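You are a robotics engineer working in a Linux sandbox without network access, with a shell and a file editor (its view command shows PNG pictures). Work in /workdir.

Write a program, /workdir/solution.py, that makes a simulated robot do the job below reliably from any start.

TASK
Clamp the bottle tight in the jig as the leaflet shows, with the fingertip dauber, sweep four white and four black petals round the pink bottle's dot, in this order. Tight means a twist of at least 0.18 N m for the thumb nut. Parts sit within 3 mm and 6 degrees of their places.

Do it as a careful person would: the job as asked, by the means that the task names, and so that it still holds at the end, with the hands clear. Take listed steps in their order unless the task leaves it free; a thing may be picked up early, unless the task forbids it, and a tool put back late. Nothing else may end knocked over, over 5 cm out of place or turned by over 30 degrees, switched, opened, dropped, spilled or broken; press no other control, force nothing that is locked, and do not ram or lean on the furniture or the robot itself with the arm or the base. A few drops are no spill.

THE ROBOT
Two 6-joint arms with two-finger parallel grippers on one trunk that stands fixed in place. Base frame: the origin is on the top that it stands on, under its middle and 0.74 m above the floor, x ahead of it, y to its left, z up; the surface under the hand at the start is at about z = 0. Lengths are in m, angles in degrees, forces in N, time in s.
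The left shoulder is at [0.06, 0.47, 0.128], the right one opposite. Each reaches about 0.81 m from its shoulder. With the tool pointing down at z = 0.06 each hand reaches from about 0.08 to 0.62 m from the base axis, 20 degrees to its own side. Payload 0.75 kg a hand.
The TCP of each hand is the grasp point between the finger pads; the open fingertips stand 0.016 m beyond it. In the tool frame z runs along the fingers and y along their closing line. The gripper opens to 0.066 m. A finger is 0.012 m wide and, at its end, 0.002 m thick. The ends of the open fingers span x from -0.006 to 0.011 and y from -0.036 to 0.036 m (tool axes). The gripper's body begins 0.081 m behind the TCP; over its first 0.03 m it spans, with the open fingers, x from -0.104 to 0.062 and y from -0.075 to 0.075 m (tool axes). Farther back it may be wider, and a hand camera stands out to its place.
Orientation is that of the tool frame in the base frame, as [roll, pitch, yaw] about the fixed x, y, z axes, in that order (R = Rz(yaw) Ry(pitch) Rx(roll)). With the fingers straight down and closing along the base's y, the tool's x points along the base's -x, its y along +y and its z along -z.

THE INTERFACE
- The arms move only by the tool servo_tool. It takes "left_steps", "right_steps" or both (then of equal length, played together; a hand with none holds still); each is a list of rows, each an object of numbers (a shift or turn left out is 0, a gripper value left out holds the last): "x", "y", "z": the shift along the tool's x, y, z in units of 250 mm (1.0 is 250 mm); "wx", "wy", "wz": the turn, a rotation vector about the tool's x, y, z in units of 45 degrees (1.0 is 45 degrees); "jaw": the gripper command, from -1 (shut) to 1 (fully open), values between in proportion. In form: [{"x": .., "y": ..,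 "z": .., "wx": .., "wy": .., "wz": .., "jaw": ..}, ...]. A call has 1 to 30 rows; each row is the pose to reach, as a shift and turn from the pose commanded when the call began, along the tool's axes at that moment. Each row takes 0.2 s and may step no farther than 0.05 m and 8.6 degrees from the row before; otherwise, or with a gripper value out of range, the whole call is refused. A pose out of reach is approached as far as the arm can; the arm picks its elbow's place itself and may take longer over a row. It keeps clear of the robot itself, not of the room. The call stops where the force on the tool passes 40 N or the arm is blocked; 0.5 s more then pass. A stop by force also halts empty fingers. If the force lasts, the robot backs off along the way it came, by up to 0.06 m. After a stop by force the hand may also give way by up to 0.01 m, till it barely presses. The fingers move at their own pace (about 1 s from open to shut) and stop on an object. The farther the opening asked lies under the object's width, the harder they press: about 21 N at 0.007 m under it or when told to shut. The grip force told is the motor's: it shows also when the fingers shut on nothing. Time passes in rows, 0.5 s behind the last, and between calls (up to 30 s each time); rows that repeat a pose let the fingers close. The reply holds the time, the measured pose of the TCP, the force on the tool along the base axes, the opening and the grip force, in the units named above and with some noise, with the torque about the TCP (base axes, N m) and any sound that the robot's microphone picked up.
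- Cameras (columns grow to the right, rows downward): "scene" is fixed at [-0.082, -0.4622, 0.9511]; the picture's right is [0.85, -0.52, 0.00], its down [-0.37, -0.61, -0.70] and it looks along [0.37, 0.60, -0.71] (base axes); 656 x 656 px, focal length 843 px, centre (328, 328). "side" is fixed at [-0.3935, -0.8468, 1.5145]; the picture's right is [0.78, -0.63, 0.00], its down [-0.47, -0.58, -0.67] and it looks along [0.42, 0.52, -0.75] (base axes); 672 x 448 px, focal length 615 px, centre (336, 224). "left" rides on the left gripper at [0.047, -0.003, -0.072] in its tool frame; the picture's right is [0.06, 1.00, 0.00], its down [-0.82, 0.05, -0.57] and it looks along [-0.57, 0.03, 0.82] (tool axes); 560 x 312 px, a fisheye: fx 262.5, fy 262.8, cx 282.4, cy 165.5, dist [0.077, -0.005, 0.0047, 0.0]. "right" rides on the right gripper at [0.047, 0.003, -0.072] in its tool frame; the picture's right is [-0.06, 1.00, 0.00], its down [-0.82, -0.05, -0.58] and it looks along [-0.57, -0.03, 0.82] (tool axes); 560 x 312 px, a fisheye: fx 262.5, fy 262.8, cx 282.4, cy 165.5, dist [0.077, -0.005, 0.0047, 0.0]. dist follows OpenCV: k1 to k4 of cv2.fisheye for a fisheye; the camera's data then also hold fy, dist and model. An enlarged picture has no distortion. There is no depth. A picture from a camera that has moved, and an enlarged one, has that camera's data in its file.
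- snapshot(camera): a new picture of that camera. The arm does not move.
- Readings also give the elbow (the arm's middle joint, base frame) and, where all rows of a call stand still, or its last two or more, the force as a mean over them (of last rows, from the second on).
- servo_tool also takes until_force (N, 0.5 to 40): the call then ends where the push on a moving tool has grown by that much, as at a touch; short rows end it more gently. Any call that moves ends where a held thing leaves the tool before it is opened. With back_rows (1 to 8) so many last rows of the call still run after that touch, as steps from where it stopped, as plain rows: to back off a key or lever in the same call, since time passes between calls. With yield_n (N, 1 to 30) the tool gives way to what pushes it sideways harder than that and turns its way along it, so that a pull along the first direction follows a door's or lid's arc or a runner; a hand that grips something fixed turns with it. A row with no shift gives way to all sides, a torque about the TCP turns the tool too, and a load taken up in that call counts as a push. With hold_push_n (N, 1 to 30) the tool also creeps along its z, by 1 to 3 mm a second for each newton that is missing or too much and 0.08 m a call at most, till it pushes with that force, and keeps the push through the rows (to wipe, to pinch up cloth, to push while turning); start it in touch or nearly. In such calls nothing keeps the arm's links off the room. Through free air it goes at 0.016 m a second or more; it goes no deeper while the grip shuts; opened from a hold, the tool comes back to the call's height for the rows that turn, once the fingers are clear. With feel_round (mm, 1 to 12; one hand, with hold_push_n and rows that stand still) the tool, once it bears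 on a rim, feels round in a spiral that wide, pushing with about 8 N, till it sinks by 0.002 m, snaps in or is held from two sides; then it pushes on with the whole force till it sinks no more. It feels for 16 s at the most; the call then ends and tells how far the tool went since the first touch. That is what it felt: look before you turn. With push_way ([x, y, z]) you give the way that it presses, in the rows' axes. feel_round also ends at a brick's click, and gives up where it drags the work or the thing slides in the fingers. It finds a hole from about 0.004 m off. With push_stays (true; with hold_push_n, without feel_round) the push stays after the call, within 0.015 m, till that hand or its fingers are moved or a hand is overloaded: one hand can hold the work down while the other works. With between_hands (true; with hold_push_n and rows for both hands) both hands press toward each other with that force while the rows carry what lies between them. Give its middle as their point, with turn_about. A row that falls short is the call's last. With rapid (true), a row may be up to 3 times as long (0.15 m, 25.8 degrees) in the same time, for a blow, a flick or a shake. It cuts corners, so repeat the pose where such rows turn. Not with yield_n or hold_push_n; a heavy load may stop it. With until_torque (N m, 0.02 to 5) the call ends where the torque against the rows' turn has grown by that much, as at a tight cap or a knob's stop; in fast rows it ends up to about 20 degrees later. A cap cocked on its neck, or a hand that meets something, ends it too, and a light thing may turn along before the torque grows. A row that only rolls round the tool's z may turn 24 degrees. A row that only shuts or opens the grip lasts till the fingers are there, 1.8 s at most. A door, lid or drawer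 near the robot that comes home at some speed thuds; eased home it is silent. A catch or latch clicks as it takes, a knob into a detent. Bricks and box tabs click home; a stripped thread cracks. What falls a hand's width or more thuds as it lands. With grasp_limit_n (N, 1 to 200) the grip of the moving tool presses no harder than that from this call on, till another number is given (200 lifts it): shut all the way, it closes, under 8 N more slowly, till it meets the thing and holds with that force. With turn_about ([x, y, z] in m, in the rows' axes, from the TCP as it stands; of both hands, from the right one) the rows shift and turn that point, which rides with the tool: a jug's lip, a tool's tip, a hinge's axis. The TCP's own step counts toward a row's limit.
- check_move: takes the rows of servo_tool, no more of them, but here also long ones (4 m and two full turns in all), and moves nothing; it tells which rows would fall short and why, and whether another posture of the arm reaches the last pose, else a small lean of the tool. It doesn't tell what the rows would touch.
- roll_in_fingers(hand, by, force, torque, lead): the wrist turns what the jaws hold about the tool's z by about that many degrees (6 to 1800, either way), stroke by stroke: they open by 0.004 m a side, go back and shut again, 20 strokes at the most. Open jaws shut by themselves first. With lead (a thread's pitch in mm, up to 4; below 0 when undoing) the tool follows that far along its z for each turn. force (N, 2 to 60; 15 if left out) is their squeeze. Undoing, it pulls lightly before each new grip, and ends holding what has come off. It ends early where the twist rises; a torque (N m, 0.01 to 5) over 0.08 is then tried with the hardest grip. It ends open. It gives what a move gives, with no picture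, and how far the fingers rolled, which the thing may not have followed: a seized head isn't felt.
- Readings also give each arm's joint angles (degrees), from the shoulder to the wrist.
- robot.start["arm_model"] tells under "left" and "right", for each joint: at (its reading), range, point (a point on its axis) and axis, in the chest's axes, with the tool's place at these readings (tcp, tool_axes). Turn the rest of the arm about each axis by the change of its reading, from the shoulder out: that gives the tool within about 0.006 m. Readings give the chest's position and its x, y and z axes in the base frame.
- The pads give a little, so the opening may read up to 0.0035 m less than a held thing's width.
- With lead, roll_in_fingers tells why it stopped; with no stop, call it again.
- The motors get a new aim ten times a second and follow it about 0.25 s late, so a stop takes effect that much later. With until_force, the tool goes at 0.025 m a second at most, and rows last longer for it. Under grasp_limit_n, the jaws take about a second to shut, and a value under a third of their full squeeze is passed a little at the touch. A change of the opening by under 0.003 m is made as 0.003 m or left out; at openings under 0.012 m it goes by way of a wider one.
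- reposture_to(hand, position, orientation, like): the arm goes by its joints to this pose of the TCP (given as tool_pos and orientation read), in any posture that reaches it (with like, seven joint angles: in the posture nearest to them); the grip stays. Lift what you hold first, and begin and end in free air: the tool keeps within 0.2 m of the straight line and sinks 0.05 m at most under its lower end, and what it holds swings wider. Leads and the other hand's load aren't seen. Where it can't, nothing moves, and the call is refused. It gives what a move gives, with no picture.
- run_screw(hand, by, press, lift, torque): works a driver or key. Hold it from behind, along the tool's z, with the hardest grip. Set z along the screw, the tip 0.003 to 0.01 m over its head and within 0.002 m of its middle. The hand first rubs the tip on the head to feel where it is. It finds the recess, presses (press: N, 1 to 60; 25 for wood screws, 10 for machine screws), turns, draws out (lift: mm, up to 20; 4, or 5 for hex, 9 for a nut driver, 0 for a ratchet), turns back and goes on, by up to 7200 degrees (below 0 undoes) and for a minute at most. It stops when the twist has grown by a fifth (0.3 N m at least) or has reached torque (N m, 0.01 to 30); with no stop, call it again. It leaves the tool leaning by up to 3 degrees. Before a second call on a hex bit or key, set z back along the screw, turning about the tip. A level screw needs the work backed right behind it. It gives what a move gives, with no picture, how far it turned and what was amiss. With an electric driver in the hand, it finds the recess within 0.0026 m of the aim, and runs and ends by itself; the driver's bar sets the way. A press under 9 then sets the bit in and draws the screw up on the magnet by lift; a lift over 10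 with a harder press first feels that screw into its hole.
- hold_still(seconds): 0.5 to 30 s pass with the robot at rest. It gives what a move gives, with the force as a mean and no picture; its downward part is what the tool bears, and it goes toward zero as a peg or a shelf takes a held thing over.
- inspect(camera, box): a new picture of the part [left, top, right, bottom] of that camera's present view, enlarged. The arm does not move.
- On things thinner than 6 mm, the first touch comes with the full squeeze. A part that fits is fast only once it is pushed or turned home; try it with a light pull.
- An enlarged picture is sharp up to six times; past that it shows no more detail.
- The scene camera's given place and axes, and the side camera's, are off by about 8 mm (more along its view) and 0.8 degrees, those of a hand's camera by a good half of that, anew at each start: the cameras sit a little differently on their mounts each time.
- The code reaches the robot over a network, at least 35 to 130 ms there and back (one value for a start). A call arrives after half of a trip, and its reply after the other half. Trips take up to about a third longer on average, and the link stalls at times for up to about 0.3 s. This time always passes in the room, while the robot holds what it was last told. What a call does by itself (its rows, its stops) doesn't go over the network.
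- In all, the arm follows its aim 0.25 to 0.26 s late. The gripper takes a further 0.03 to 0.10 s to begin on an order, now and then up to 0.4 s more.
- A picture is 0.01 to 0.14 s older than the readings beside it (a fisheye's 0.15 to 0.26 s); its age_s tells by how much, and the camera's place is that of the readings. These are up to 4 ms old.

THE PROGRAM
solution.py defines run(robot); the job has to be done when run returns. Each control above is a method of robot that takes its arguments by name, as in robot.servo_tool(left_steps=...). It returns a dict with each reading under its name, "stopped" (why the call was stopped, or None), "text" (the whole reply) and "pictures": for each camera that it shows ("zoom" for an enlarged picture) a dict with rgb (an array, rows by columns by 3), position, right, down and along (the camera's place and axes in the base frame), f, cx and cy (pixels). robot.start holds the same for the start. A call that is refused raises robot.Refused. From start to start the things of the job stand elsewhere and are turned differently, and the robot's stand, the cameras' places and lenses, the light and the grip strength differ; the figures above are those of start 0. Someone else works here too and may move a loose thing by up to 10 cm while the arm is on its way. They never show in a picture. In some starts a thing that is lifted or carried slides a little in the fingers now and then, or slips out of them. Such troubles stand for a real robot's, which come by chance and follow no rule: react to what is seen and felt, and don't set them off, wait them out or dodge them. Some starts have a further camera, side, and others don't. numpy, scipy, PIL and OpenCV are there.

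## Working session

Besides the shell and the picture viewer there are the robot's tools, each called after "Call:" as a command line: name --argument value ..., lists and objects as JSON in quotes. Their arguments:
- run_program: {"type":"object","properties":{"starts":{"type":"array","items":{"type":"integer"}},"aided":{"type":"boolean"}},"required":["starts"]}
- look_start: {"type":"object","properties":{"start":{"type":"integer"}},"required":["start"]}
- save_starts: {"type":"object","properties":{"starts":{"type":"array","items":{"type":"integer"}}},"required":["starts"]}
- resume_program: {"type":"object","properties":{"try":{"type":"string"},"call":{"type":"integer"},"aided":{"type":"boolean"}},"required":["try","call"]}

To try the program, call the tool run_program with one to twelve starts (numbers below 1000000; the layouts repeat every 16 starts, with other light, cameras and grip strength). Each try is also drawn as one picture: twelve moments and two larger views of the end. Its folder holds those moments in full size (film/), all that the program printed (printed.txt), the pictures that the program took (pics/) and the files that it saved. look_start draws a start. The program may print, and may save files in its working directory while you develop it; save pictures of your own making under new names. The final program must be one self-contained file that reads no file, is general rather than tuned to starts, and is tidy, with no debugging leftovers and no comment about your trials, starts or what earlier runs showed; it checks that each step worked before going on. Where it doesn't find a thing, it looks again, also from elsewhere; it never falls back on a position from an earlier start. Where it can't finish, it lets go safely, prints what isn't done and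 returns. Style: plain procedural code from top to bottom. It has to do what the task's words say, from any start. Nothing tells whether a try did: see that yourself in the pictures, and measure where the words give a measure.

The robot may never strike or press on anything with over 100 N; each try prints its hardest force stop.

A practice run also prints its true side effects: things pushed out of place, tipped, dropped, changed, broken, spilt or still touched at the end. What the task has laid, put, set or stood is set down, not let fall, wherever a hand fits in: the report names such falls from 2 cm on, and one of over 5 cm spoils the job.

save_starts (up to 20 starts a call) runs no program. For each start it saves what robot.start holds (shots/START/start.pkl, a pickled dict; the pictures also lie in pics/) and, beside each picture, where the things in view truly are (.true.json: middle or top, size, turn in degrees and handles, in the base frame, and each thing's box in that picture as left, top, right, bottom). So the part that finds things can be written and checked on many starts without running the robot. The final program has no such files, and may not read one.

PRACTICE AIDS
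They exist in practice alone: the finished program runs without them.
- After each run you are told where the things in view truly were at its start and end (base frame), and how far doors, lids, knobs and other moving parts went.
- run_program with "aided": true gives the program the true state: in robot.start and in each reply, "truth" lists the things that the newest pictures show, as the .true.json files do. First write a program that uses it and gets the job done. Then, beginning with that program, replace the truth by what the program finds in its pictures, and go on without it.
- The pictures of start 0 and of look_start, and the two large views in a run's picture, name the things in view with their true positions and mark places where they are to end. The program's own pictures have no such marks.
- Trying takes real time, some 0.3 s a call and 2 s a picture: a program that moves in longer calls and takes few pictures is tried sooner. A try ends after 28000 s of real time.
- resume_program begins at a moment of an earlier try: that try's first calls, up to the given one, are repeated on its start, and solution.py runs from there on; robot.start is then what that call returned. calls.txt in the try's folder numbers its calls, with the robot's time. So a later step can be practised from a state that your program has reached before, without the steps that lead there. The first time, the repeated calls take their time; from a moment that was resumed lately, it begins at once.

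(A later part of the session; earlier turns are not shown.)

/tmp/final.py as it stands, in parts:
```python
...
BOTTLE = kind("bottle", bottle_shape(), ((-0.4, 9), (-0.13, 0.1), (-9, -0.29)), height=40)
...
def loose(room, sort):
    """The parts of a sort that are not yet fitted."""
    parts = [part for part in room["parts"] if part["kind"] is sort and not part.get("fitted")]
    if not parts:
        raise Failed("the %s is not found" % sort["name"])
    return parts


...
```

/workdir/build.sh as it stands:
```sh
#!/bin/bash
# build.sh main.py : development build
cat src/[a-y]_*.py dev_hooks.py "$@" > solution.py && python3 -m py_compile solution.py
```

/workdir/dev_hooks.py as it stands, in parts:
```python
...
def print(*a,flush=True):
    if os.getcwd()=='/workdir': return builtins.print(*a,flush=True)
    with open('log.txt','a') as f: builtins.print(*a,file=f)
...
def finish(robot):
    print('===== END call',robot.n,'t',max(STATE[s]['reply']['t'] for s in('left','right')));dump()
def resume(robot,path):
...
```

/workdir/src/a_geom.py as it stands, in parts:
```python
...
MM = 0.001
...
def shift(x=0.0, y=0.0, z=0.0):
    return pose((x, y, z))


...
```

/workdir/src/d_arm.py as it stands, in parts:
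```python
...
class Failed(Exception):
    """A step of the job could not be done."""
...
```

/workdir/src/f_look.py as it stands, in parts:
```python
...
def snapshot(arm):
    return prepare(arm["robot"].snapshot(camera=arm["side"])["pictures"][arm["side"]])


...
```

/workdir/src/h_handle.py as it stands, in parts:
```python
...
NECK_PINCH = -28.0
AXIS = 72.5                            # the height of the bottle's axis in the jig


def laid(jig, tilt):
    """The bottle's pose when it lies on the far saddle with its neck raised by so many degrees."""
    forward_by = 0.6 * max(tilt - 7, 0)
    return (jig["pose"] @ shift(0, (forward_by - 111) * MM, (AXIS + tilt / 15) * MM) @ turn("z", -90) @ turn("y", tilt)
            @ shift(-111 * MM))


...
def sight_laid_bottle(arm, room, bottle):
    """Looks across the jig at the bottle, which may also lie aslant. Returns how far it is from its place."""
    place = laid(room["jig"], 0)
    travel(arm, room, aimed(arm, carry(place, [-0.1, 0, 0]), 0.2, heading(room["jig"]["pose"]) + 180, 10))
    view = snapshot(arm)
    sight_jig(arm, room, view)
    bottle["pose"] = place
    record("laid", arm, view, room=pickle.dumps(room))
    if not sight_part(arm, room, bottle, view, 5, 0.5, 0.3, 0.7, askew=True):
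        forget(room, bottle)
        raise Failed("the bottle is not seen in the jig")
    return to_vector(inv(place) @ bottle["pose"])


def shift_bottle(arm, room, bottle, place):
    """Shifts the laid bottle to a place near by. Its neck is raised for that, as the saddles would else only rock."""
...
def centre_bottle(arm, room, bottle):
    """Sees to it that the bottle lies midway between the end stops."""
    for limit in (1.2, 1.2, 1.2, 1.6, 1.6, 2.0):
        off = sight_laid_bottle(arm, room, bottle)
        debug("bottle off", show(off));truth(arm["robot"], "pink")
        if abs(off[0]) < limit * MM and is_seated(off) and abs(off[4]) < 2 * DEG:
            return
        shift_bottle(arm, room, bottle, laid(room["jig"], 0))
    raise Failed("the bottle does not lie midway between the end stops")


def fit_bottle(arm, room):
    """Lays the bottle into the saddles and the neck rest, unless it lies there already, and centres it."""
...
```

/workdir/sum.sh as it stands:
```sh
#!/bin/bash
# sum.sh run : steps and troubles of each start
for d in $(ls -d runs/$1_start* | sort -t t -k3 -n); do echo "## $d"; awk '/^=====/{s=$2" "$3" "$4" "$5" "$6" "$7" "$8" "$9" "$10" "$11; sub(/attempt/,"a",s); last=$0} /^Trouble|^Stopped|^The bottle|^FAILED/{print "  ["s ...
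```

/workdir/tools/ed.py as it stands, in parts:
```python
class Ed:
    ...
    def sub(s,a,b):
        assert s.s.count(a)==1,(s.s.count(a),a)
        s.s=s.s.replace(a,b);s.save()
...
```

```bash
cd /workdir; python3 - <<'E'
import sys; sys.path.insert(0,'tools')
from ed import Ed
e=Ed('h_handle.py')
e.sub('''AXIS = 72.5                            # the height of the bottle's axis in the jig
''','''AXIS = 72.5                            # the height of the bottle's axis in the jig
SEEN_AHEAD = 0.8                       # how much nearer to its neck's end of the jig the bottle's outline puts it
SETTLES_BACK = 0.7                     # how far the bottle goes toward its base as its neck comes down into the rest
''')
e.sub('''        raise Failed("the bottle is not seen in the jig")
''','''        raise Failed("the bottle is not seen in the jig")
    bottle["pose"] = bottle["pose"] @ shift(SEEN_AHEAD * MM)
''')
e.sub('''        shift_bottle(arm, room, bottle, laid(room["jig"], 0))
''','''        shift_bottle(arm, room, bottle, laid(room["jig"], 0) @ shift(-SETTLES_BACK * MM))
''')
E
cat tools/ed.py; grep -n "SEEN_AHEAD\|SETTLES" src/*.py
cat > /tmp/x9.py <<'E'

def tell(robot,what):
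    p=robot.snapshot(camera='scene')
    T=sorted([t for t in p['truth'] if t['name'] in('bottle saddle','pink bottle','neck rest','end stop')],key=lambda t:t['centre'][1])
    print('TELL %-14s'%what,' | '.join('%s y%d t%d'%(t['name'].split()[-1][:3],round(t['centre'][1]*1000),t['tilt']) for t in T))
    return [t['centre'][1] for t in T if t['name']=='pink bottle'][0]
_slb=sight_laid_bottle
def sight_laid_bottle(arm,room,bottle):
    off=_slb(arm,room,bottle);RECORDS[-1]['true']=tell(arm['robot'],'laid %.1f'%(-off[0]/MM));return off
def truth(robot,*a): pass
def run(robot):
    robot,left,right,room=resume(robot,'/workdir/runs/053_startSS/state_NN.pkl')
    arm=left
    try:
        bottle=loose(room,BOTTLE)[0]
        fit_bottle(arm,room)
        for target in (3,-3,2,-2):
            print('TARGET',target)
            shift_bottle(arm,room,bottle,laid(room['jig'],0)@shift(-target*MM))
            centre_bottle(arm,room,bottle)
    except Failed as f: print('Stopped',f)
    finally: finish(robot)
E
sed 's/SS/29/; s/NN/12/' /tmp/x9.py > /tmp/x8.py; ./build.sh tools/common.py /tmp/x8.py
```

```text
class Ed:
    def __init__(s,p): s.p='/workdir/src/'+p;s.s=open(s.p).read()
    def rep(s,a,b,new):
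        i=s.s.index(a);s.s=s.s[:i]+new+(s.s[s.s.index(b,i+1):] if b else '');s.save()
    def sub(s,a,b):
        assert s.s.count(a)==1,(s.s.count(a),a)
        s.s=s.s.replace(a,b);s.save()
    def add(s,t): s.s+=t;s.save()
    def save(s): open(s.p,'w').write(s.s)
src/h_handle.py:372:SEEN_AHEAD = 0.8                       # how much nearer to its neck's end of the jig the bottle's outline puts it
src/h_handle.py:373:SETTLES_BACK = 0.7                     # how far the bottle goes toward its base as its neck comes down into the rest
src/h_handle.py:453:    bottle["pose"] = bottle["pose"] @ shift(SEEN_AHEAD * MM)
src/h_handle.py:481:        shift_bottle(arm, room, bottle, laid(room["jig"], 0) @ shift(-SETTLES_BACK * MM))
```

Call:
resume_program --try "053_start29" --call 357 --aided true

```text
start 29: the program ran to its end; ended at 1069 s after 361 calls; force stops 0; side effects: none; picture: runs/064_start29/film.png
truly, at the start (base frame, m): bottle saddle middle [0.11, 0.187, 0.023], turned 165.0 degrees; end stop middle [0.43, 0.485, 0.043], turned -90.0 degrees; bottle saddle middle [0.357, 0.26, 0.023], turned -4.0 degrees; end stop middle [0.43, 0.385, 0.043], turned -90.0 degrees; neck rest middle [0.228, 0.434, 0.037], turned -103.0 degrees; clamp bar middle [0.27, 0.537, 0.007], turned 31.0 degrees; pink bottle middle [0.43, 0.1, 0.04], turned 0.0 degrees; thumb nut middle [0.494, 0.538, 0.009], turned -174.0 degrees; thumb nut middle [0.453, 0.289, 0.009], turned 67.0 degrees; fingertip dauber middle [0.432, -0.125, 0.05], turned -90.0 degrees; drying rack middle [0.28, -0.285, 0.014], turned -90.0 degrees; resin palette middle [0.417, -0.27, 0.008], turned 94.0 degrees; drying rack leaflet middle [0.624, -0.335, 0.133], turned -90.0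 degrees
truly, at the end (base frame, m): bottle saddle middle [0.275, 0.005, 0.029], turned -90.0 degrees; end stop middle [0.275, -0.045, 0.045], turned -90.0 degrees; bottle saddle middle [0.275, 0.095, 0.029], turned 90.0 degrees; end stop middle [0.275, 0.265, 0.045], turned -90.0 degrees; neck rest middle [0.276, 0.199, 0.055], turned -90.0 degrees; clamp bar middle [0.27, 0.537, 0.007], turned 31.0 degrees; pink bottle middle [0.275, 0.11, 0.073], turned 0.0 degrees; thumb nut middle [0.494, 0.538, 0.009], turned -174.0 degrees; thumb nut middle [0.453, 0.289, 0.009], turned 67.0 degrees; fingertip dauber middle [0.432, -0.125, 0.05], turned -90.0 degrees; drying rack middle [0.28, -0.285, 0.014], turned -90.0 degrees; jig leaflet middle [0.618, 0.107, 0.133], turned -90.0 degrees; resin palette middle [0.417, -0.27, 0.008], turned 94.0 degrees; drying rack leaflet middle [0.624, -0.335, 0.133], turned -90.0 degrees
```

```bash
cd /workdir; grep -h "TELL\|TARGET\|Stopped\|Trouble" runs/064_start29/log.txt
```

```text
TELL laid 0.1       sto y-45 t1 | sad y5 t0 | sad y95 t1 | bot y110 t89 | res y200 t0 | sto y264 t0
TARGET 3
TELL laid 1.9       sto y-45 t1 | sad y5 t0 | sad y95 t1 | bot y112 t89 | res y200 t0 | sto y264 t0
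TELL laid -0.2      sto y-45 t1 | sad y5 t0 | sad y95 t0 | bot y110 t89 | res y199 t0 | sto y265 t1
TARGET -3
TELL laid -3.8      sto y-45 t2 | sad y5 t0 | sad y94 t1 | bot y106 t89 | res y199 t0 | sto y265 t1
TELL laid -1.5      sto y-45 t2 | sad y5 t0 | sad y94 t3 | bot y108 t89 | res y199 t0 | sto y265 t1
TELL laid 0.4       sto y-45 t2 | sad y5 t0 | sad y95 t0 | bot y110 t89 | res y199 t0 | sto y265 t1
TARGET 2
TELL laid 1.6       sto y-45 t2 | sad y5 t0 | sad y95 t0 | bot y112 t89 | res y199 t0 | sto y265 t1
TELL laid 0.6       sto y-45 t2 | sad y5 t0 | sad y95 t0 | bot y110 t89 | res y199 t0 | sto y265 t1
TARGET -2
TELL laid -4.0      sto y-45 t2 | sad y5 t0 | sad y94 t2 | bot y105 t89 | res y199 t0 | sto y265 t1
TELL laid -1.4      sto y-45 t2 | sad y5 t0 | sad y94 t2 | bot y108 t89 | res y199 t0 | sto y265 t1
TELL laid -0.3      sto y-45 t2 | sad y5 t0 | sad y95 t0 | bot y110 t89 | res y199 t0 | sto y265 t1
```

```bash
cd /workdir; ./build.sh tools/common.py; cp -r src /tmp/src_065
```

```text
(no output)
```

Call:
run_program --starts '[44,45,46,49,52,53,54,55,56,57,58,59]'

```text
start 44: the program ran to its end; ended at 1709 s after 1286 calls; force stops 0; side effects: none; picture: runs/065_start44/film.png
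truly, at the start (base frame, m): bottle saddle middle [0.423, 0.564, 0.023], turned -116.0 degrees; end stop middle [0.43, 0.485, 0.043], turned -90.0 degrees; bottle saddle middle [0.259, 0.381, 0.023], turned -17.0 degrees; end stop middle [0.43, 0.385, 0.043], turned -90.0 degrees; neck rest middle [0.351, 0.299, 0.037], turned -112.0 degrees; clamp bar middle [0.316, 0.535, 0.007], turned -94.0 degrees; pink bottle middle [0.43, 0.1, 0.04], turned 0.0 degrees; thumb nut middle [0.258, 0.476, 0.009], turned 143.0 degrees; thumb nut middle [0.354, 0.102, 0.009], turned -43.0 degrees; fingertip dauber middle [0.432, -0.125, 0.05], turned -90.0 degrees; drying rack middle [0.28, -0.285, 0.014], turned -90.0 degrees; resin palette middle [0.424, -0.28, 0.008], turned 89.0 degrees; drying rack leaflet middle [0.624, -0.335, 0.133], turned -90.0 degrees
truly, at the end (base frame, m): bottle saddle middle [0.275, 0.095, 0.029], turned 90.0 degrees; end stop middle [0.275, -0.046, 0.045], turned -90.0 degrees; bottle saddle middle [0.275, 0.005, 0.029], turned 90.0 degrees; end stop middle [0.275, 0.264, 0.045], turned -90.0 degrees; neck rest middle [0.275, 0.199, 0.055], turned -90.0 degrees; clamp bar middle [0.275, 0.2, 0.099], turned -90.0 degrees; pink bottle middle [0.275, 0.11, 0.073], turned 0.0 degrees; thumb nut middle [0.239, 0.2, 0.115], turned 27.0 degrees; thumb nut middle [0.311, 0.2, 0.115], turned 65.0 degrees; fingertip dauber middle [0.429, -0.126, 0.05], turned -93.0 degrees; drying rack middle [0.28, -0.285, 0.014], turned -90.0 degrees; resin palette middle [0.427, -0.276, 0.008], turned 89.0 degrees; drying rack leaflet middle [0.624, -0.335, 0.133], turned -90.0 degrees

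start 45: the program ran to its end; ended at 2429 s after 1712 calls; force stops 1, the hardest at 40 N; side effects: none; picture: runs/065_start45/film.png
truly, at the start (base frame, m): bottle saddle middle [0.11, 0.187, 0.023], turned 165.0 degrees; end stop middle [0.43, 0.485, 0.043], turned -90.0 degrees; bottle saddle middle [0.357, 0.26, 0.023], turned -4.0 degrees; end stop middle [0.43, 0.385, 0.043], turned -90.0 degrees; neck rest middle [0.228, 0.434, 0.037], turned -103.0 degrees; clamp bar middle [0.27, 0.537, 0.007], turned 31.0 degrees; pink bottle middle [0.43, 0.1, 0.04], turned 0.0 degrees; thumb nut middle [0.494, 0.538, 0.009], turned -174.0 degrees; thumb nut middle [0.453, 0.289, 0.009], turned 67.0 degrees; fingertip dauber middle [0.432, -0.125, 0.05], turned -90.0 degrees; drying rack middle [0.28, -0.285, 0.014], turned -90.0 degrees; resin palette middle [0.417, -0.27, 0.008], turned 94.0 degrees; drying rack leaflet middle [0.624, -0.335, 0.133], turned -90.0 degrees
truly, at the end (base frame, m): bottle saddle middle [0.275, 0.095, 0.029], turned -90.0 degrees; end stop middle [0.275, -0.045, 0.045], turned -90.0 degrees; bottle saddle middle [0.275, 0.005, 0.029], turned 90.0 degrees; end stop middle [0.275, 0.264, 0.045], turned -90.0 degrees; neck rest middle [0.275, 0.201, 0.055], turned -90.0 degrees; clamp bar middle [0.276, 0.201, 0.099], turned 90.0 degrees; pink bottle middle [0.275, 0.111, 0.073], turned 0.0 degrees; thumb nut middle [0.239, 0.2, 0.115], turned 51.0 degrees; thumb nut middle [0.311, 0.2, 0.115], turned 174.0 degrees; fingertip dauber middle [0.431, -0.125, 0.05], turned -91.0 degrees; drying rack middle [0.28, -0.285, 0.014], turned -90.0 degrees; resin palette middle [0.419, -0.268, 0.008], turned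 94.0 degrees; drying rack leaflet middle [0.624, -0.335, 0.133], turned -90.0 degrees

start 46: the program ran to its end; ended at 1723 s after 1326 calls; force stops 0; side effects: none; picture: runs/065_start46/film.png
truly, at the start (base frame, m): bottle saddle middle [0.374, 0.563, 0.023], turned 175.0 degrees; end stop middle [0.43, 0.485, 0.043], turned -90.0 degrees; bottle saddle middle [0.321, 0.336, 0.023], turned -122.0 degrees; end stop middle [0.43, 0.385, 0.043], turned -90.0 degrees; neck rest middle [0.329, 0.439, 0.037], turned -63.0 degrees; clamp bar middle [0.147, 0.301, 0.007], turned -86.0 degrees; pink bottle middle [0.43, 0.1, 0.04], turned 0.0 degrees; thumb nut middle [0.235, 0.531, 0.009], turned -94.0 degrees; thumb nut middle [0.426, 0.565, 0.009], turned -12.0 degrees; fingertip dauber middle [0.432, -0.125, 0.05], turned -90.0 degrees; drying rack middle [0.28, -0.285, 0.014], turned -90.0 degrees; resin palette middle [0.425, -0.259, 0.008], turned 97.0 degrees; drying rack leaflet middle [0.624, -0.335, 0.133], turned -90.0 degrees
truly, at the end (base frame, m): bottle saddle middle [0.275, 0.095, 0.029], turned -90.0 degrees; end stop middle [0.275, -0.045, 0.045], turned -90.0 degrees; bottle saddle middle [0.275, 0.005, 0.029], turned -90.0 degrees; end stop middle [0.275, 0.264, 0.045], turned -90.0 degrees; neck rest middle [0.274, 0.199, 0.055], turned -90.0 degrees; clamp bar middle [0.275, 0.2, 0.099], turned -90.0 degrees; pink bottle middle [0.275, 0.111, 0.073], turned 0.0 degrees; thumb nut middle [0.239, 0.2, 0.115], turned -139.0 degrees; thumb nut middle [0.311, 0.2, 0.115], turned 12.0 degrees; fingertip dauber middle [0.428, -0.126, 0.05], turned -93.0 degrees; drying rack middle [0.28, -0.285, 0.014],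 turned -90.0 degrees; resin palette middle [0.429, -0.254, 0.008], turned 96.0 degrees; drying rack leaflet middle [0.624, -0.335, 0.133], turned -90.0 degrees

start 49: the program ran to its end; ended at 1709 s after 1347 calls; force stops 0; side effects: none; picture: runs/065_start49/film.png
truly, at the start (base frame, m): bottle saddle middle [0.369, 0.304, 0.023], turned 68.0 degrees; end stop middle [0.43, 0.485, 0.043], turned -90.0 degrees; bottle saddle middle [0.31, 0.461, 0.023], turned -38.0 degrees; end stop middle [0.43, 0.385, 0.043], turned -90.0 degrees; neck rest middle [0.462, 0.56, 0.037], turned -70.0 degrees; clamp bar middle [0.126, 0.354, 0.007], turned 116.0 degrees; pink bottle middle [0.43, 0.1, 0.04], turned 0.0 degrees; thumb nut middle [0.347, 0.161, 0.009], turned 160.0 degrees; thumb nut middle [0.326, 0.555, 0.009], turned -57.0 degrees; fingertip dauber middle [0.432, -0.125, 0.05], turned -90.0 degrees; drying rack middle [0.28, -0.285, 0.014], turned -90.0 degrees; resin palette middle [0.461, -0.279, 0.008], turned 85.0 degrees; jig leaflet middle [0.61, 0.12, 0.133], turned -93.0 degrees; drying rack leaflet middle [0.624, -0.335, 0.133], turned -90.0 degrees
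truly, at the end (base frame, m): bottle saddle middle [0.275, 0.005, 0.029], turned 90.0 degrees; end stop middle [0.275, -0.045, 0.045], turned -90.0 degrees; bottle saddle middle [0.275, 0.095, 0.029], turned -90.0 degrees; end stop middle [0.275, 0.264, 0.045], turned -90.0 degrees; neck rest middle [0.276, 0.199, 0.055], turned -90.0 degrees; clamp bar middle [0.274, 0.201, 0.099], turned -90.0 degrees; pink bottle middle [0.275, 0.111, 0.073], turned 0.0 degrees; thumb nut middle [0.311, 0.2, 0.115], turned 113.0 degrees; thumb nut middle [0.239, 0.2, 0.115], turned -111.0 degrees; fingertip dauber middle [0.428, -0.127, 0.05], turned -92.0 degrees; drying rack middle [0.28, -0.285, 0.014], turned -90.0 degrees; jig leaflet middle [0.61, 0.12, 0.133], turned -93.0 degrees; resin palette middle [0.466, -0.276, 0.008], turned 85.0 degrees; drying rack leaflet middle [0.624, -0.335, 0.133], turned -90.0 degrees

start 52: the program ran to its end; ended at 1820 s after 1392 calls; force stops 0; side effects: none; picture: runs/065_start52/film.png
truly, at the start (base frame, m): bottle saddle middle [0.3, 0.547, 0.023], turned 85.0 degrees; end stop middle [0.43, 0.485, 0.043], turned -90.0 degrees; bottle saddle middle [0.339, 0.398, 0.023], turned -89.0 degrees; end stop middle [0.43, 0.385, 0.043], turned -90.0 degrees; neck rest middle [0.199, 0.275, 0.037], turned -33.0 degrees; clamp bar middle [0.213, 0.516, 0.007], turned 153.0 degrees; pink bottle middle [0.43, 0.1, 0.04], turned 0.0 degrees; thumb nut middle [0.337, 0.442, 0.009], turned -75.0 degrees; thumb nut middle [0.153, 0.356, 0.009], turned -85.0 degrees; fingertip dauber middle [0.432, -0.125, 0.05], turned -90.0 degrees; drying rack middle [0.28, -0.285, 0.014], turned -90.0 degrees; resin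 palette middle [0.426, -0.295, 0.008], turned 81.0 degrees; drying rack leaflet middle [0.624, -0.335, 0.133], turned -90.0 degrees
truly, at the end (base frame, m): bottle saddle middle [0.275, 0.095, 0.029], turned -90.0 degrees; end stop middle [0.275, -0.045, 0.045], turned -90.0 degrees; bottle saddle middle [0.275, 0.005, 0.029], turned -90.0 degrees; end stop middle [0.275, 0.264, 0.045], turned -90.0 degrees; neck rest middle [0.274, 0.199, 0.055], turned 90.0 degrees; clamp bar middle [0.275, 0.2, 0.099], turned 90.0 degrees; pink bottle middle [0.275, 0.111, 0.073], turned 0.0 degrees; thumb nut middle [0.239, 0.2, 0.115], turned -180.0 degrees; thumb nut middle [0.311, 0.2, 0.115], turned -103.0 degrees; fingertip dauber middle [0.428, -0.126, 0.05], turned -90.0 degrees; drying rack middle [0.28, -0.285, 0.014], turned -90.0 degrees; resin palette middle [0.432, -0.289, 0.008], turned 81.0 degrees; drying rack leaflet middle [0.624, -0.335, 0.133], turned -90.0 degrees

start 53: the program ran to its end; ended at 1793 s after 1410 calls; force stops 0; side effects: none; picture: runs/065_start53/film.png
truly, at the start (base frame, m): bottle saddle middle [0.105, 0.258, 0.023], turned 15.0 degrees; end stop middle [0.43, 0.485, 0.043], turned -90.0 degrees; bottle saddle middle [0.44, 0.57, 0.023], turned -126.0 degrees; end stop middle [0.43, 0.385, 0.043], turned -90.0 degrees; neck rest middle [0.283, 0.346, 0.037], turned 71.0 degrees; clamp bar middle [0.232, 0.46, 0.007], turned -83.0 degrees; pink bottle middle [0.43, 0.1, 0.04], turned 0.0 degrees; thumb nut middle [0.358, 0.274, 0.009], turned -19.0 degrees; thumb nut middle [0.234, 0.58, 0.009], turned -96.0 degrees; fingertip dauber middle [0.432, -0.125, 0.05], turned -90.0 degrees; drying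 rack middle [0.28, -0.285, 0.014], turned -90.0 degrees; drying rack leaflet middle [0.624, -0.335, 0.133], turned -90.0 degrees; resin palette middle [0.442, -0.235, 0.008], turned 77.0 degrees
truly, at the end (base frame, m): bottle saddle middle [0.275, 0.005, 0.029], turned 90.0 degrees; end stop middle [0.275, -0.045, 0.045], turned -90.0 degrees; bottle saddle middle [0.275, 0.095, 0.029], turned -90.0 degrees; end stop middle [0.275, 0.264, 0.045], turned -90.0 degrees; neck rest middle [0.275, 0.2, 0.055], turned 91.0 degrees; clamp bar middle [0.275, 0.2, 0.099], turned -90.0 degrees; pink bottle middle [0.275, 0.112, 0.073], turned 0.0 degrees; thumb nut middle [0.239, 0.2, 0.115], turned 37.0 degrees; thumb nut middle [0.311, 0.2, 0.115], turned -73.0 degrees; fingertip dauber middle [0.431, -0.123, 0.05], turned -93.0 degrees; drying rack middle [0.28, -0.285, 0.014], turned -90.0 degrees; drying rack leaflet middle [0.624, -0.335, 0.133], turned -90.0 degrees; resin palette middle [0.447, -0.231, 0.008], turned 77.0 degrees

start 54: the program ran to its end; ended at 1668 s after 1039 calls; force stops 0; side effects: none; picture: runs/065_start54/film.png
truly, at the start (base frame, m): bottle saddle middle [0.435, 0.574, 0.023], turned -80.0 degrees; end stop middle [0.43, 0.485, 0.043], turned -90.0 degrees; bottle saddle middle [0.305, 0.396, 0.023], turned 165.0 degrees; end stop middle [0.43, 0.385, 0.043], turned -90.0 degrees; neck rest middle [0.223, 0.45, 0.037], turned -35.0 degrees; clamp bar middle [0.325, 0.564, 0.007], turned -82.0 degrees; pink bottle middle [0.43, 0.1, 0.04], turned 0.0 degrees; thumb nut middle [0.295, 0.502, 0.009], turned 156.0 degrees; thumb nut middle [0.109, 0.269, 0.009], turned 45.0 degrees; fingertip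 dauber middle [0.432, -0.125, 0.05], turned -90.0 degrees; drying rack middle [0.28, -0.285, 0.014], turned -90.0 degrees; drying rack leaflet middle [0.624, -0.335, 0.133], turned -90.0 degrees; resin palette middle [0.456, -0.229, 0.008], turned 98.0 degrees
truly, at the end (base frame, m): bottle saddle middle [0.275, 0.095, 0.029], turned -91.0 degrees; end stop middle [0.275, -0.044, 0.045], turned 90.0 degrees; bottle saddle middle [0.275, 0.005, 0.029], turned 90.0 degrees; end stop middle [0.275, 0.264, 0.045], turned -90.0 degrees; neck rest middle [0.274, 0.201, 0.055], turned 90.0 degrees; clamp bar middle [0.325, 0.564, 0.007], turned -82.0 degrees; pink bottle middle [0.43, 0.1, 0.04], turned 0.0 degrees; thumb nut middle [0.295, 0.502, 0.009], turned 156.0 degrees; thumb nut middle [0.109, 0.269, 0.009], turned 45.0 degrees; fingertip dauber middle [0.432, -0.125, 0.05], turned -90.0 degrees; drying rack middle [0.28, -0.285, 0.014], turned -90.0 degrees; drying rack leaflet middle [0.624, -0.335, 0.133], turned -90.0 degrees; resin palette middle [0.456, -0.229, 0.008], turned 98.0 degrees

start 55: the program ran to its end; ended at 2385 s after 1860 calls; force stops 0; side effects: none; picture: runs/065_start55/film.png
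truly, at the start (base frame, m): bottle saddle middle [0.32, 0.441, 0.023], turned 58.0 degrees; end stop middle [0.43, 0.485, 0.043], turned -90.0 degrees; bottle saddle middle [0.219, 0.518, 0.023], turned 6.0 degrees; end stop middle [0.43, 0.385, 0.043], turned -90.0 degrees; neck rest middle [0.122, 0.347, 0.037], turned 133.0 degrees; clamp bar middle [0.502, 0.534, 0.007], turned -178.0 degrees; pink bottle middle [0.43, 0.1, 0.04], turned 0.0 degrees; thumb nut middle [0.22, 0.357, 0.009], turned -105.0 degrees; thumb nut middle [0.167, 0.181, 0.009], turned 65.0 degrees; fingertip dauber middle [0.432, -0.125, 0.05], turned -90.0 degrees; drying rack middle [0.28, -0.285, 0.014], turned -90.0 degrees; jig leaflet middle [0.632, 0.143, 0.133], turned -90.0 degrees; drying rack leaflet middle [0.624, -0.335, 0.133], turned -90.0 degrees; resin palette middle [0.462, -0.232, 0.008], turned 90.0 degrees
truly, at the end (base frame, m): bottle saddle middle [0.275, 0.005, 0.029], turned 90.0 degrees; end stop middle [0.275, -0.045, 0.045], turned -90.0 degrees; bottle saddle middle [0.275, 0.095, 0.029], turned -90.0 degrees; end stop middle [0.275, 0.264, 0.045], turned -90.0 degrees; neck rest middle [0.275, 0.199, 0.055], turned 90.0 degrees; clamp bar middle [0.275, 0.2, 0.099], turned -90.0 degrees; pink bottle middle [0.275, 0.112, 0.073], turned 0.0 degrees; thumb nut middle [0.239, 0.2, 0.115], turned -125.0 degrees; thumb nut middle [0.311, 0.2, 0.115], turned 147.0 degrees; fingertip dauber middle [0.431, -0.124, 0.05], turned -90.0 degrees; drying rack middle [0.28, -0.285, 0.014], turned -90.0 degrees; jig leaflet middle [0.632, 0.143, 0.133], turned -90.0 degrees; drying rack leaflet middle [0.624, -0.335, 0.133], turned -90.0 degrees; resin palette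 middle [0.465, -0.229, 0.008], turned 90.0 degrees

start 56: the program ran to its end; ended at 1867 s after 1455 calls; force stops 0; side effects: none; picture: runs/065_start56/film.png
truly, at the start (base frame, m): bottle saddle middle [0.156, 0.187, 0.023], turned -94.0 degrees; end stop middle [0.43, 0.485, 0.043], turned -90.0 degrees; bottle saddle middle [0.477, 0.555, 0.023], turned -106.0 degrees; end stop middle [0.43, 0.385, 0.043], turned -90.0 degrees; neck rest middle [0.292, 0.385, 0.037], turned -86.0 degrees; clamp bar middle [0.29, 0.554, 0.007], turned -53.0 degrees; pink bottle middle [0.43, 0.1, 0.04], turned 0.0 degrees; thumb nut middle [0.078, 0.33, 0.009], turned -169.0 degrees; thumb nut middle [0.351, 0.058, 0.009], turned -117.0 degrees; fingertip dauber middle [0.432, -0.125, 0.05], turned -90.0 degrees; drying rack middle [0.28, -0.285, 0.014], turned -90.0 degrees; resin palette middle [0.429, -0.293, 0.008], turned 75.0 degrees; drying rack leaflet middle [0.624, -0.335, 0.133], turned -90.0 degrees
truly, at the end (base frame, m): bottle saddle middle [0.275, 0.005, 0.029], turned -90.0 degrees; end stop middle [0.275, -0.045, 0.045], turned -90.0 degrees; bottle saddle middle [0.275, 0.095, 0.029], turned 90.0 degrees; end stop middle [0.275, 0.264, 0.045], turned -90.0 degrees; neck rest middle [0.275, 0.2, 0.055], turned -89.0 degrees; clamp bar middle [0.276, 0.2, 0.099], turned -90.0 degrees; pink bottle middle [0.275, 0.111, 0.073], turned 0.0 degrees; thumb nut middle [0.311, 0.2, 0.115], turned -156.0 degrees; thumb nut middle [0.239, 0.2, 0.115], turned -29.0 degrees; fingertip dauber middle [0.431, -0.124, 0.05], turned -88.0 degrees; drying rack middle [0.28, -0.285, 0.014], turned -90.0 degrees; resin palette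 middle [0.434, -0.289, 0.008], turned 75.0 degrees; drying rack leaflet middle [0.624, -0.335, 0.133], turned -90.0 degrees

start 57: the program ran to its end; ended at 1680 s after 1314 calls; force stops 0; side effects: none; picture: runs/065_start57/film.png
truly, at the start (base frame, m): bottle saddle middle [0.424, 0.276, 0.023], turned 97.0 degrees; end stop middle [0.43, 0.485, 0.043], turned -90.0 degrees; bottle saddle middle [0.43, 0.335, 0.027], turned -90.0 degrees; end stop middle [0.43, 0.385, 0.043], turned -90.0 degrees; neck rest middle [0.331, 0.392, 0.037], turned 45.0 degrees; clamp bar middle [0.242, 0.548, 0.007], turned 87.0 degrees; pink bottle middle [0.43, 0.1, 0.04], turned 0.0 degrees; thumb nut middle [0.142, 0.25, 0.009], turned 7.0 degrees; thumb nut middle [0.314, 0.491, 0.009], turned 43.0 degrees; fingertip dauber middle [0.432, -0.125, 0.05], turned -90.0 degrees; drying rack middle [0.28, -0.285, 0.014], turned -90.0 degrees; resin palette middle [0.437, -0.267, 0.008], turned 56.0 degrees; jig leaflet middle [0.607, 0.113, 0.133], turned -90.0 degrees; drying rack leaflet middle [0.624, -0.335, 0.133], turned -90.0 degrees
truly, at the end (base frame, m): bottle saddle middle [0.275, 0.005, 0.029], turned 90.0 degrees; end stop middle [0.275, -0.045, 0.045], turned -90.0 degrees; bottle saddle middle [0.275, 0.095, 0.029], turned -90.0 degrees; end stop middle [0.275, 0.264, 0.045], turned -90.0 degrees; neck rest middle [0.276, 0.199, 0.055], turned 90.0 degrees; clamp bar middle [0.276, 0.199, 0.099], turned 90.0 degrees; pink bottle middle [0.275, 0.112, 0.073], turned 0.0 degrees; thumb nut middle [0.239, 0.2, 0.115], turned 1.0 degrees; thumb nut middle [0.311, 0.2, 0.115], turned -19.0 degrees; fingertip dauber middle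 [0.431, -0.125, 0.05], turned -92.0 degrees; drying rack middle [0.28, -0.285, 0.014], turned -90.0 degrees; resin palette middle [0.441, -0.264, 0.008], turned 57.0 degrees; drying rack leaflet middle [0.624, -0.335, 0.133], turned -90.0 degrees; jig leaflet middle [0.607, 0.113, 0.133], turned -90.0 degrees

start 58: the program ran to its end; ended at 1745 s after 1435 calls; force stops 0; side effects: none; picture: runs/065_start58/film.png
truly, at the start (base frame, m): bottle saddle middle [0.312, 0.414, 0.023], turned 21.0 degrees; end stop middle [0.43, 0.485, 0.043], turned -90.0 degrees; bottle saddle middle [0.146, 0.332, 0.023], turned -2.0 degrees; end stop middle [0.43, 0.385, 0.043], turned -90.0 degrees; neck rest middle [0.37, 0.556, 0.037], turned -18.0 degrees; clamp bar middle [0.455, 0.57, 0.007], turned -131.0 degrees; pink bottle middle [0.43, 0.1, 0.04], turned 0.0 degrees; thumb nut middle [0.243, 0.563, 0.009], turned 66.0 degrees; thumb nut middle [0.3, 0.337, 0.009], turned 48.0 degrees; fingertip dauber middle [0.432, -0.125, 0.05], turned -90.0 degrees; drying rack middle [0.28, -0.285, 0.014], turned -90.0 degrees; resin palette middle [0.433, -0.262, 0.008], turned 104.0 degrees; jig leaflet middle [0.61, 0.108, 0.133], turned -93.0 degrees; drying rack leaflet middle [0.624, -0.335, 0.133], turned -90.0 degrees
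truly, at the end (base frame, m): bottle saddle middle [0.275, 0.005, 0.029], turned 90.0 degrees; end stop middle [0.275, -0.045, 0.045], turned -90.0 degrees; bottle saddle middle [0.275, 0.095, 0.029], turned 90.0 degrees; end stop middle [0.275, 0.264, 0.045], turned -90.0 degrees; neck rest middle [0.276, 0.199, 0.055], turned -90.0 degrees; clamp bar middle [0.275, 0.201, 0.099], turned -90.0 degrees; pink bottle middle [0.275, 0.111, 0.073], turned 0.0 degrees; thumb nut middle [0.311, 0.2, 0.115], turned 105.0 degrees; thumb nut middle [0.239, 0.2, 0.115], turned 6.0 degrees; fingertip dauber middle [0.431, -0.126, 0.05], turned -93.0 degrees; drying rack middle [0.28, -0.285, 0.014], turned -90.0 degrees; resin palette middle [0.436, -0.259, 0.008], turned 105.0 degrees; jig leaflet middle [0.61, 0.108, 0.133], turned -93.0 degrees; drying rack leaflet middle [0.624, -0.335, 0.133], turned -90.0 degrees

start 59: the program ran to its end; ended at 1782 s after 1425 calls; force stops 0; side effects: none; picture: runs/065_start59/film.png
truly, at the start (base frame, m): bottle saddle middle [0.509, 0.554, 0.023], turned -126.0 degrees; end stop middle [0.43, 0.485, 0.043], turned -90.0 degrees; bottle saddle middle [0.276, 0.453, 0.023], turned 148.0 degrees; end stop middle [0.43, 0.385, 0.043], turned -90.0 degrees; neck rest middle [0.33, 0.314, 0.037], turned 25.0 degrees; clamp bar middle [0.08, 0.225, 0.007], turned -15.0 degrees; pink bottle middle [0.43, 0.1, 0.04], turned 0.0 degrees; thumb nut middle [0.418, 0.275, 0.009], turned 76.0 degrees; thumb nut middle [0.212, 0.525, 0.009], turned 169.0 degrees; fingertip dauber middle [0.432, -0.125, 0.05], turned -90.0 degrees; drying rack middle [0.28, -0.285, 0.014], turned -90.0 degrees; resin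 palette middle [0.447, -0.266, 0.008], turned 112.0 degrees; drying rack leaflet middle [0.624, -0.335, 0.133], turned -90.0 degrees
truly, at the end (base frame, m): bottle saddle middle [0.275, 0.095, 0.029], turned 90.0 degrees; end stop middle [0.275, -0.046, 0.045], turned -90.0 degrees; bottle saddle middle [0.275, 0.005, 0.029], turned 90.0 degrees; end stop middle [0.275, 0.264, 0.045], turned -90.0 degrees; neck rest middle [0.275, 0.2, 0.055], turned 90.0 degrees; clamp bar middle [0.275, 0.2, 0.099], turned 90.0 degrees; pink bottle middle [0.275, 0.111, 0.073], turned 0.0 degrees; thumb nut middle [0.311, 0.2, 0.115], turned 122.0 degrees; thumb nut middle [0.239, 0.2, 0.115], turned 27.0 degrees; fingertip dauber middle [0.431, -0.124, 0.05], turned -91.0 degrees; drying rack middle [0.28, -0.285, 0.014], turned -90.0 degrees; resin palette middle [0.45, -0.263, 0.008], turned 111.0 degrees; drying rack leaflet middle [0.624, -0.335, 0.133], turned -90.0 degrees
```

```bash
cd /workdir; ./sum.sh 065; for s in 44 45 46 49 52 53 55 56 57 58 59; do echo $s $(grep "bottle off" runs/065_start$s/log.txt | cut -c1-60); done
```

```text
## runs/065_start44
  [30 go_home a 0 call 1285 t 1703.7  ] The bottle is clamped and the petals are painted.
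  ===== END call 1286 t 1709.2
## runs/065_start45
  [7 fit_part saddle (0, -105, 6.0) 12 a 0 call] Trouble: the left arm stopped in row 2 (left hand): the force on the tool passed its limit at 40 N (the readings are from after the stop)
  [8 fit_part saddle (0, -105, 6.0) 12 a 1 call] Trouble: the saddle is not where it was
  [9 fit_part saddle (0, -105, 6.0) 12 a 2 call] Trouble: the saddle is not where it was
  [10 fit_part saddle (0, -105, 6.0) 12 a 3 call] Trouble: the saddle is not where it was
  [11 fit_part saddle (0, -105, 6.0) 12 a 4 call] Trouble: the saddle is not where it was
  [21 fit_part thumb nut (36, 90, 113) 10 a 0] Trouble: the left arm stopped in row 2 (left hand): the held thing left the tool
  [24 fasten a 0 call 1079 t 1651.3  ] Trouble: the thumb nut is not seen on its stud
  [25 fasten a 1 call 1104 t 1688.8  ] Trouble: the thumb nut is not seen on its stud
  [26 fasten a 2 call 1130 t 1727.0  ] Trouble: the thumb nut is not seen on its stud
  [27 fasten a 3 call 1156 t 1765.8  ] Trouble: the thumb nut is not seen on its stud
  [28 fasten a 4 call 1182 t 1804.9  ] Trouble: the thumb nut is not seen on its stud
  [41 go_home a 0 call 1711 t 2424.0  ] The bottle is clamped and the petals are painted.
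  ===== END call 1712 t 2429.2
## runs/065_start46
  [30 go_home a 0 call 1325 t 1717.3  ] The bottle is clamped and the petals are painted.
  ===== END call 1326 t 1722.5
## runs/065_start49
  [30 go_home a 0 call 1346 t 1703.8  ] The bottle is clamped and the petals are painted.
  ===== END call 1347 t 1709.2
## runs/065_start52
  [31 go_home a 0 call 1391 t 1814.3  ] The bottle is clamped and the petals are painted.
  ===== END call 1392 t 1819.8
## runs/065_start53
  [16 fit_part thumb nut (36, 90, 113) 10 a 0] Trouble: there is no room to take the thumb nut
  [31 go_home a 0 call 1409 t 1786.0  ] The bottle is clamped and the petals are painted.
  ===== END call 1410 t 1792.5
## runs/065_start54
  [9 fit_part end stop (0, -154, 6.0) 12 a 0] Trouble: the end stop does not go into its place
  [13 fit_bottle a 0 call 819 t 1070.2  ] Trouble: the bottle is not found
  [14 fit_bottle a 1 call 863 t 1159.5  ] Trouble: the bottle is not found
  [15 fit_bottle a 2 call 907 t 1281.0  ] Trouble: the bottle is not found
  [16 fit_bottle a 3 call 950 t 1398.5  ] Trouble: the bottle is not found
  [17 fit_bottle a 4 call 993 t 1515.0  ] Trouble: the bottle is not found
  [18 fit_bottle a 5 call 1036 t 1632.6  ] Trouble: the bottle is not found
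  [18 fit_bottle a 5 call 1036 t 1632.6  ] Stopped: the bottle is not found. Not done: bottle, clamp bar, thumb nuts, white petals, black petals, dauber back in its block.
  ===== END call 1039 t 1668.1
## runs/065_start55
  [9 fit_part end stop (0, -154, 6.0) 12 a 0] Trouble: the end stop does not go into its place
  [11 fit_part end stop (0, 154, 6.0) 12 a 0] Trouble: the end stop does not go into its place
  [32 go_home a 0 call 1859 t 2379.5  ] The bottle is clamped and the petals are painted.
  ===== END call 1860 t 2384.8
## runs/065_start56
  [16 fit_part thumb nut (36, 90, 113) 10 a 0] Trouble: the thumb nut is not where it was
  [31 go_home a 0 call 1454 t 1861.3  ] The bottle is clamped and the petals are painted.
  ===== END call 1455 t 1866.5
## runs/065_start57
  [30 go_home a 0 call 1313 t 1674.4  ] The bottle is clamped and the petals are painted.
  ===== END call 1314 t 1679.6
## runs/065_start58
  [30 go_home a 0 call 1434 t 1739.1  ] The bottle is clamped and the petals are painted.
  ===== END call 1435 t 1744.7
## runs/065_start59
  [30 go_home a 0 call 1424 t 1775.1  ] The bottle is clamped and the petals are painted.
  ===== END call 1425 t 1781.5
44 bottle off [-1.32 0.89 0.53 0. -0.1 0.06] bottle off [ 1.04 0.64 0.46 0. -0.12 -0.22]
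45 bottle off [1.73 0.16 0.2 0. 0.01 0.34] bottle off [ 0.13 -0.19 0.3 0. -0.03 -0.2 ]
46 bottle off [-1.62 0.41 0.54 0. -0.04 0.25] bottle off [ 0.25 0.31 -0.05 0. 0.05 0.1 ]
49 bottle off [-0.16 0.33 0.24 0. -0.04 0.1 ]
52 bottle off [-0.54 0.44 0.11 0. 0.01 -0.14]
53 bottle off [-0.59 0.19 0.46 0. -0.07 0.24]
55 bottle off [ 2.43 1.18 0.14 0. -0.04 -0.09] bottle off [ 1.69 1.13 0.41 0. -0.15 -0.61] bottle off [-0.53 0.74 0.65 0. -0.2 -0.52]
56 bottle off [-2.3 0.48 0.43 0. -0.05 0.25] bottle off [-0.44 0.66 0.47 0. -0.11 -0.1 ]
57 bottle off [-0.6 -0.07 0.16 0. -0.03 0.03]
58 bottle off [-0.14 0.47 0.2 0. -0.03 -0.23]
59 bottle off [-1.37 0.67 0.51 0. -0.05 0.04] bottle off [-0.66 0.63 0.13 0. 0.01 0.15]
```

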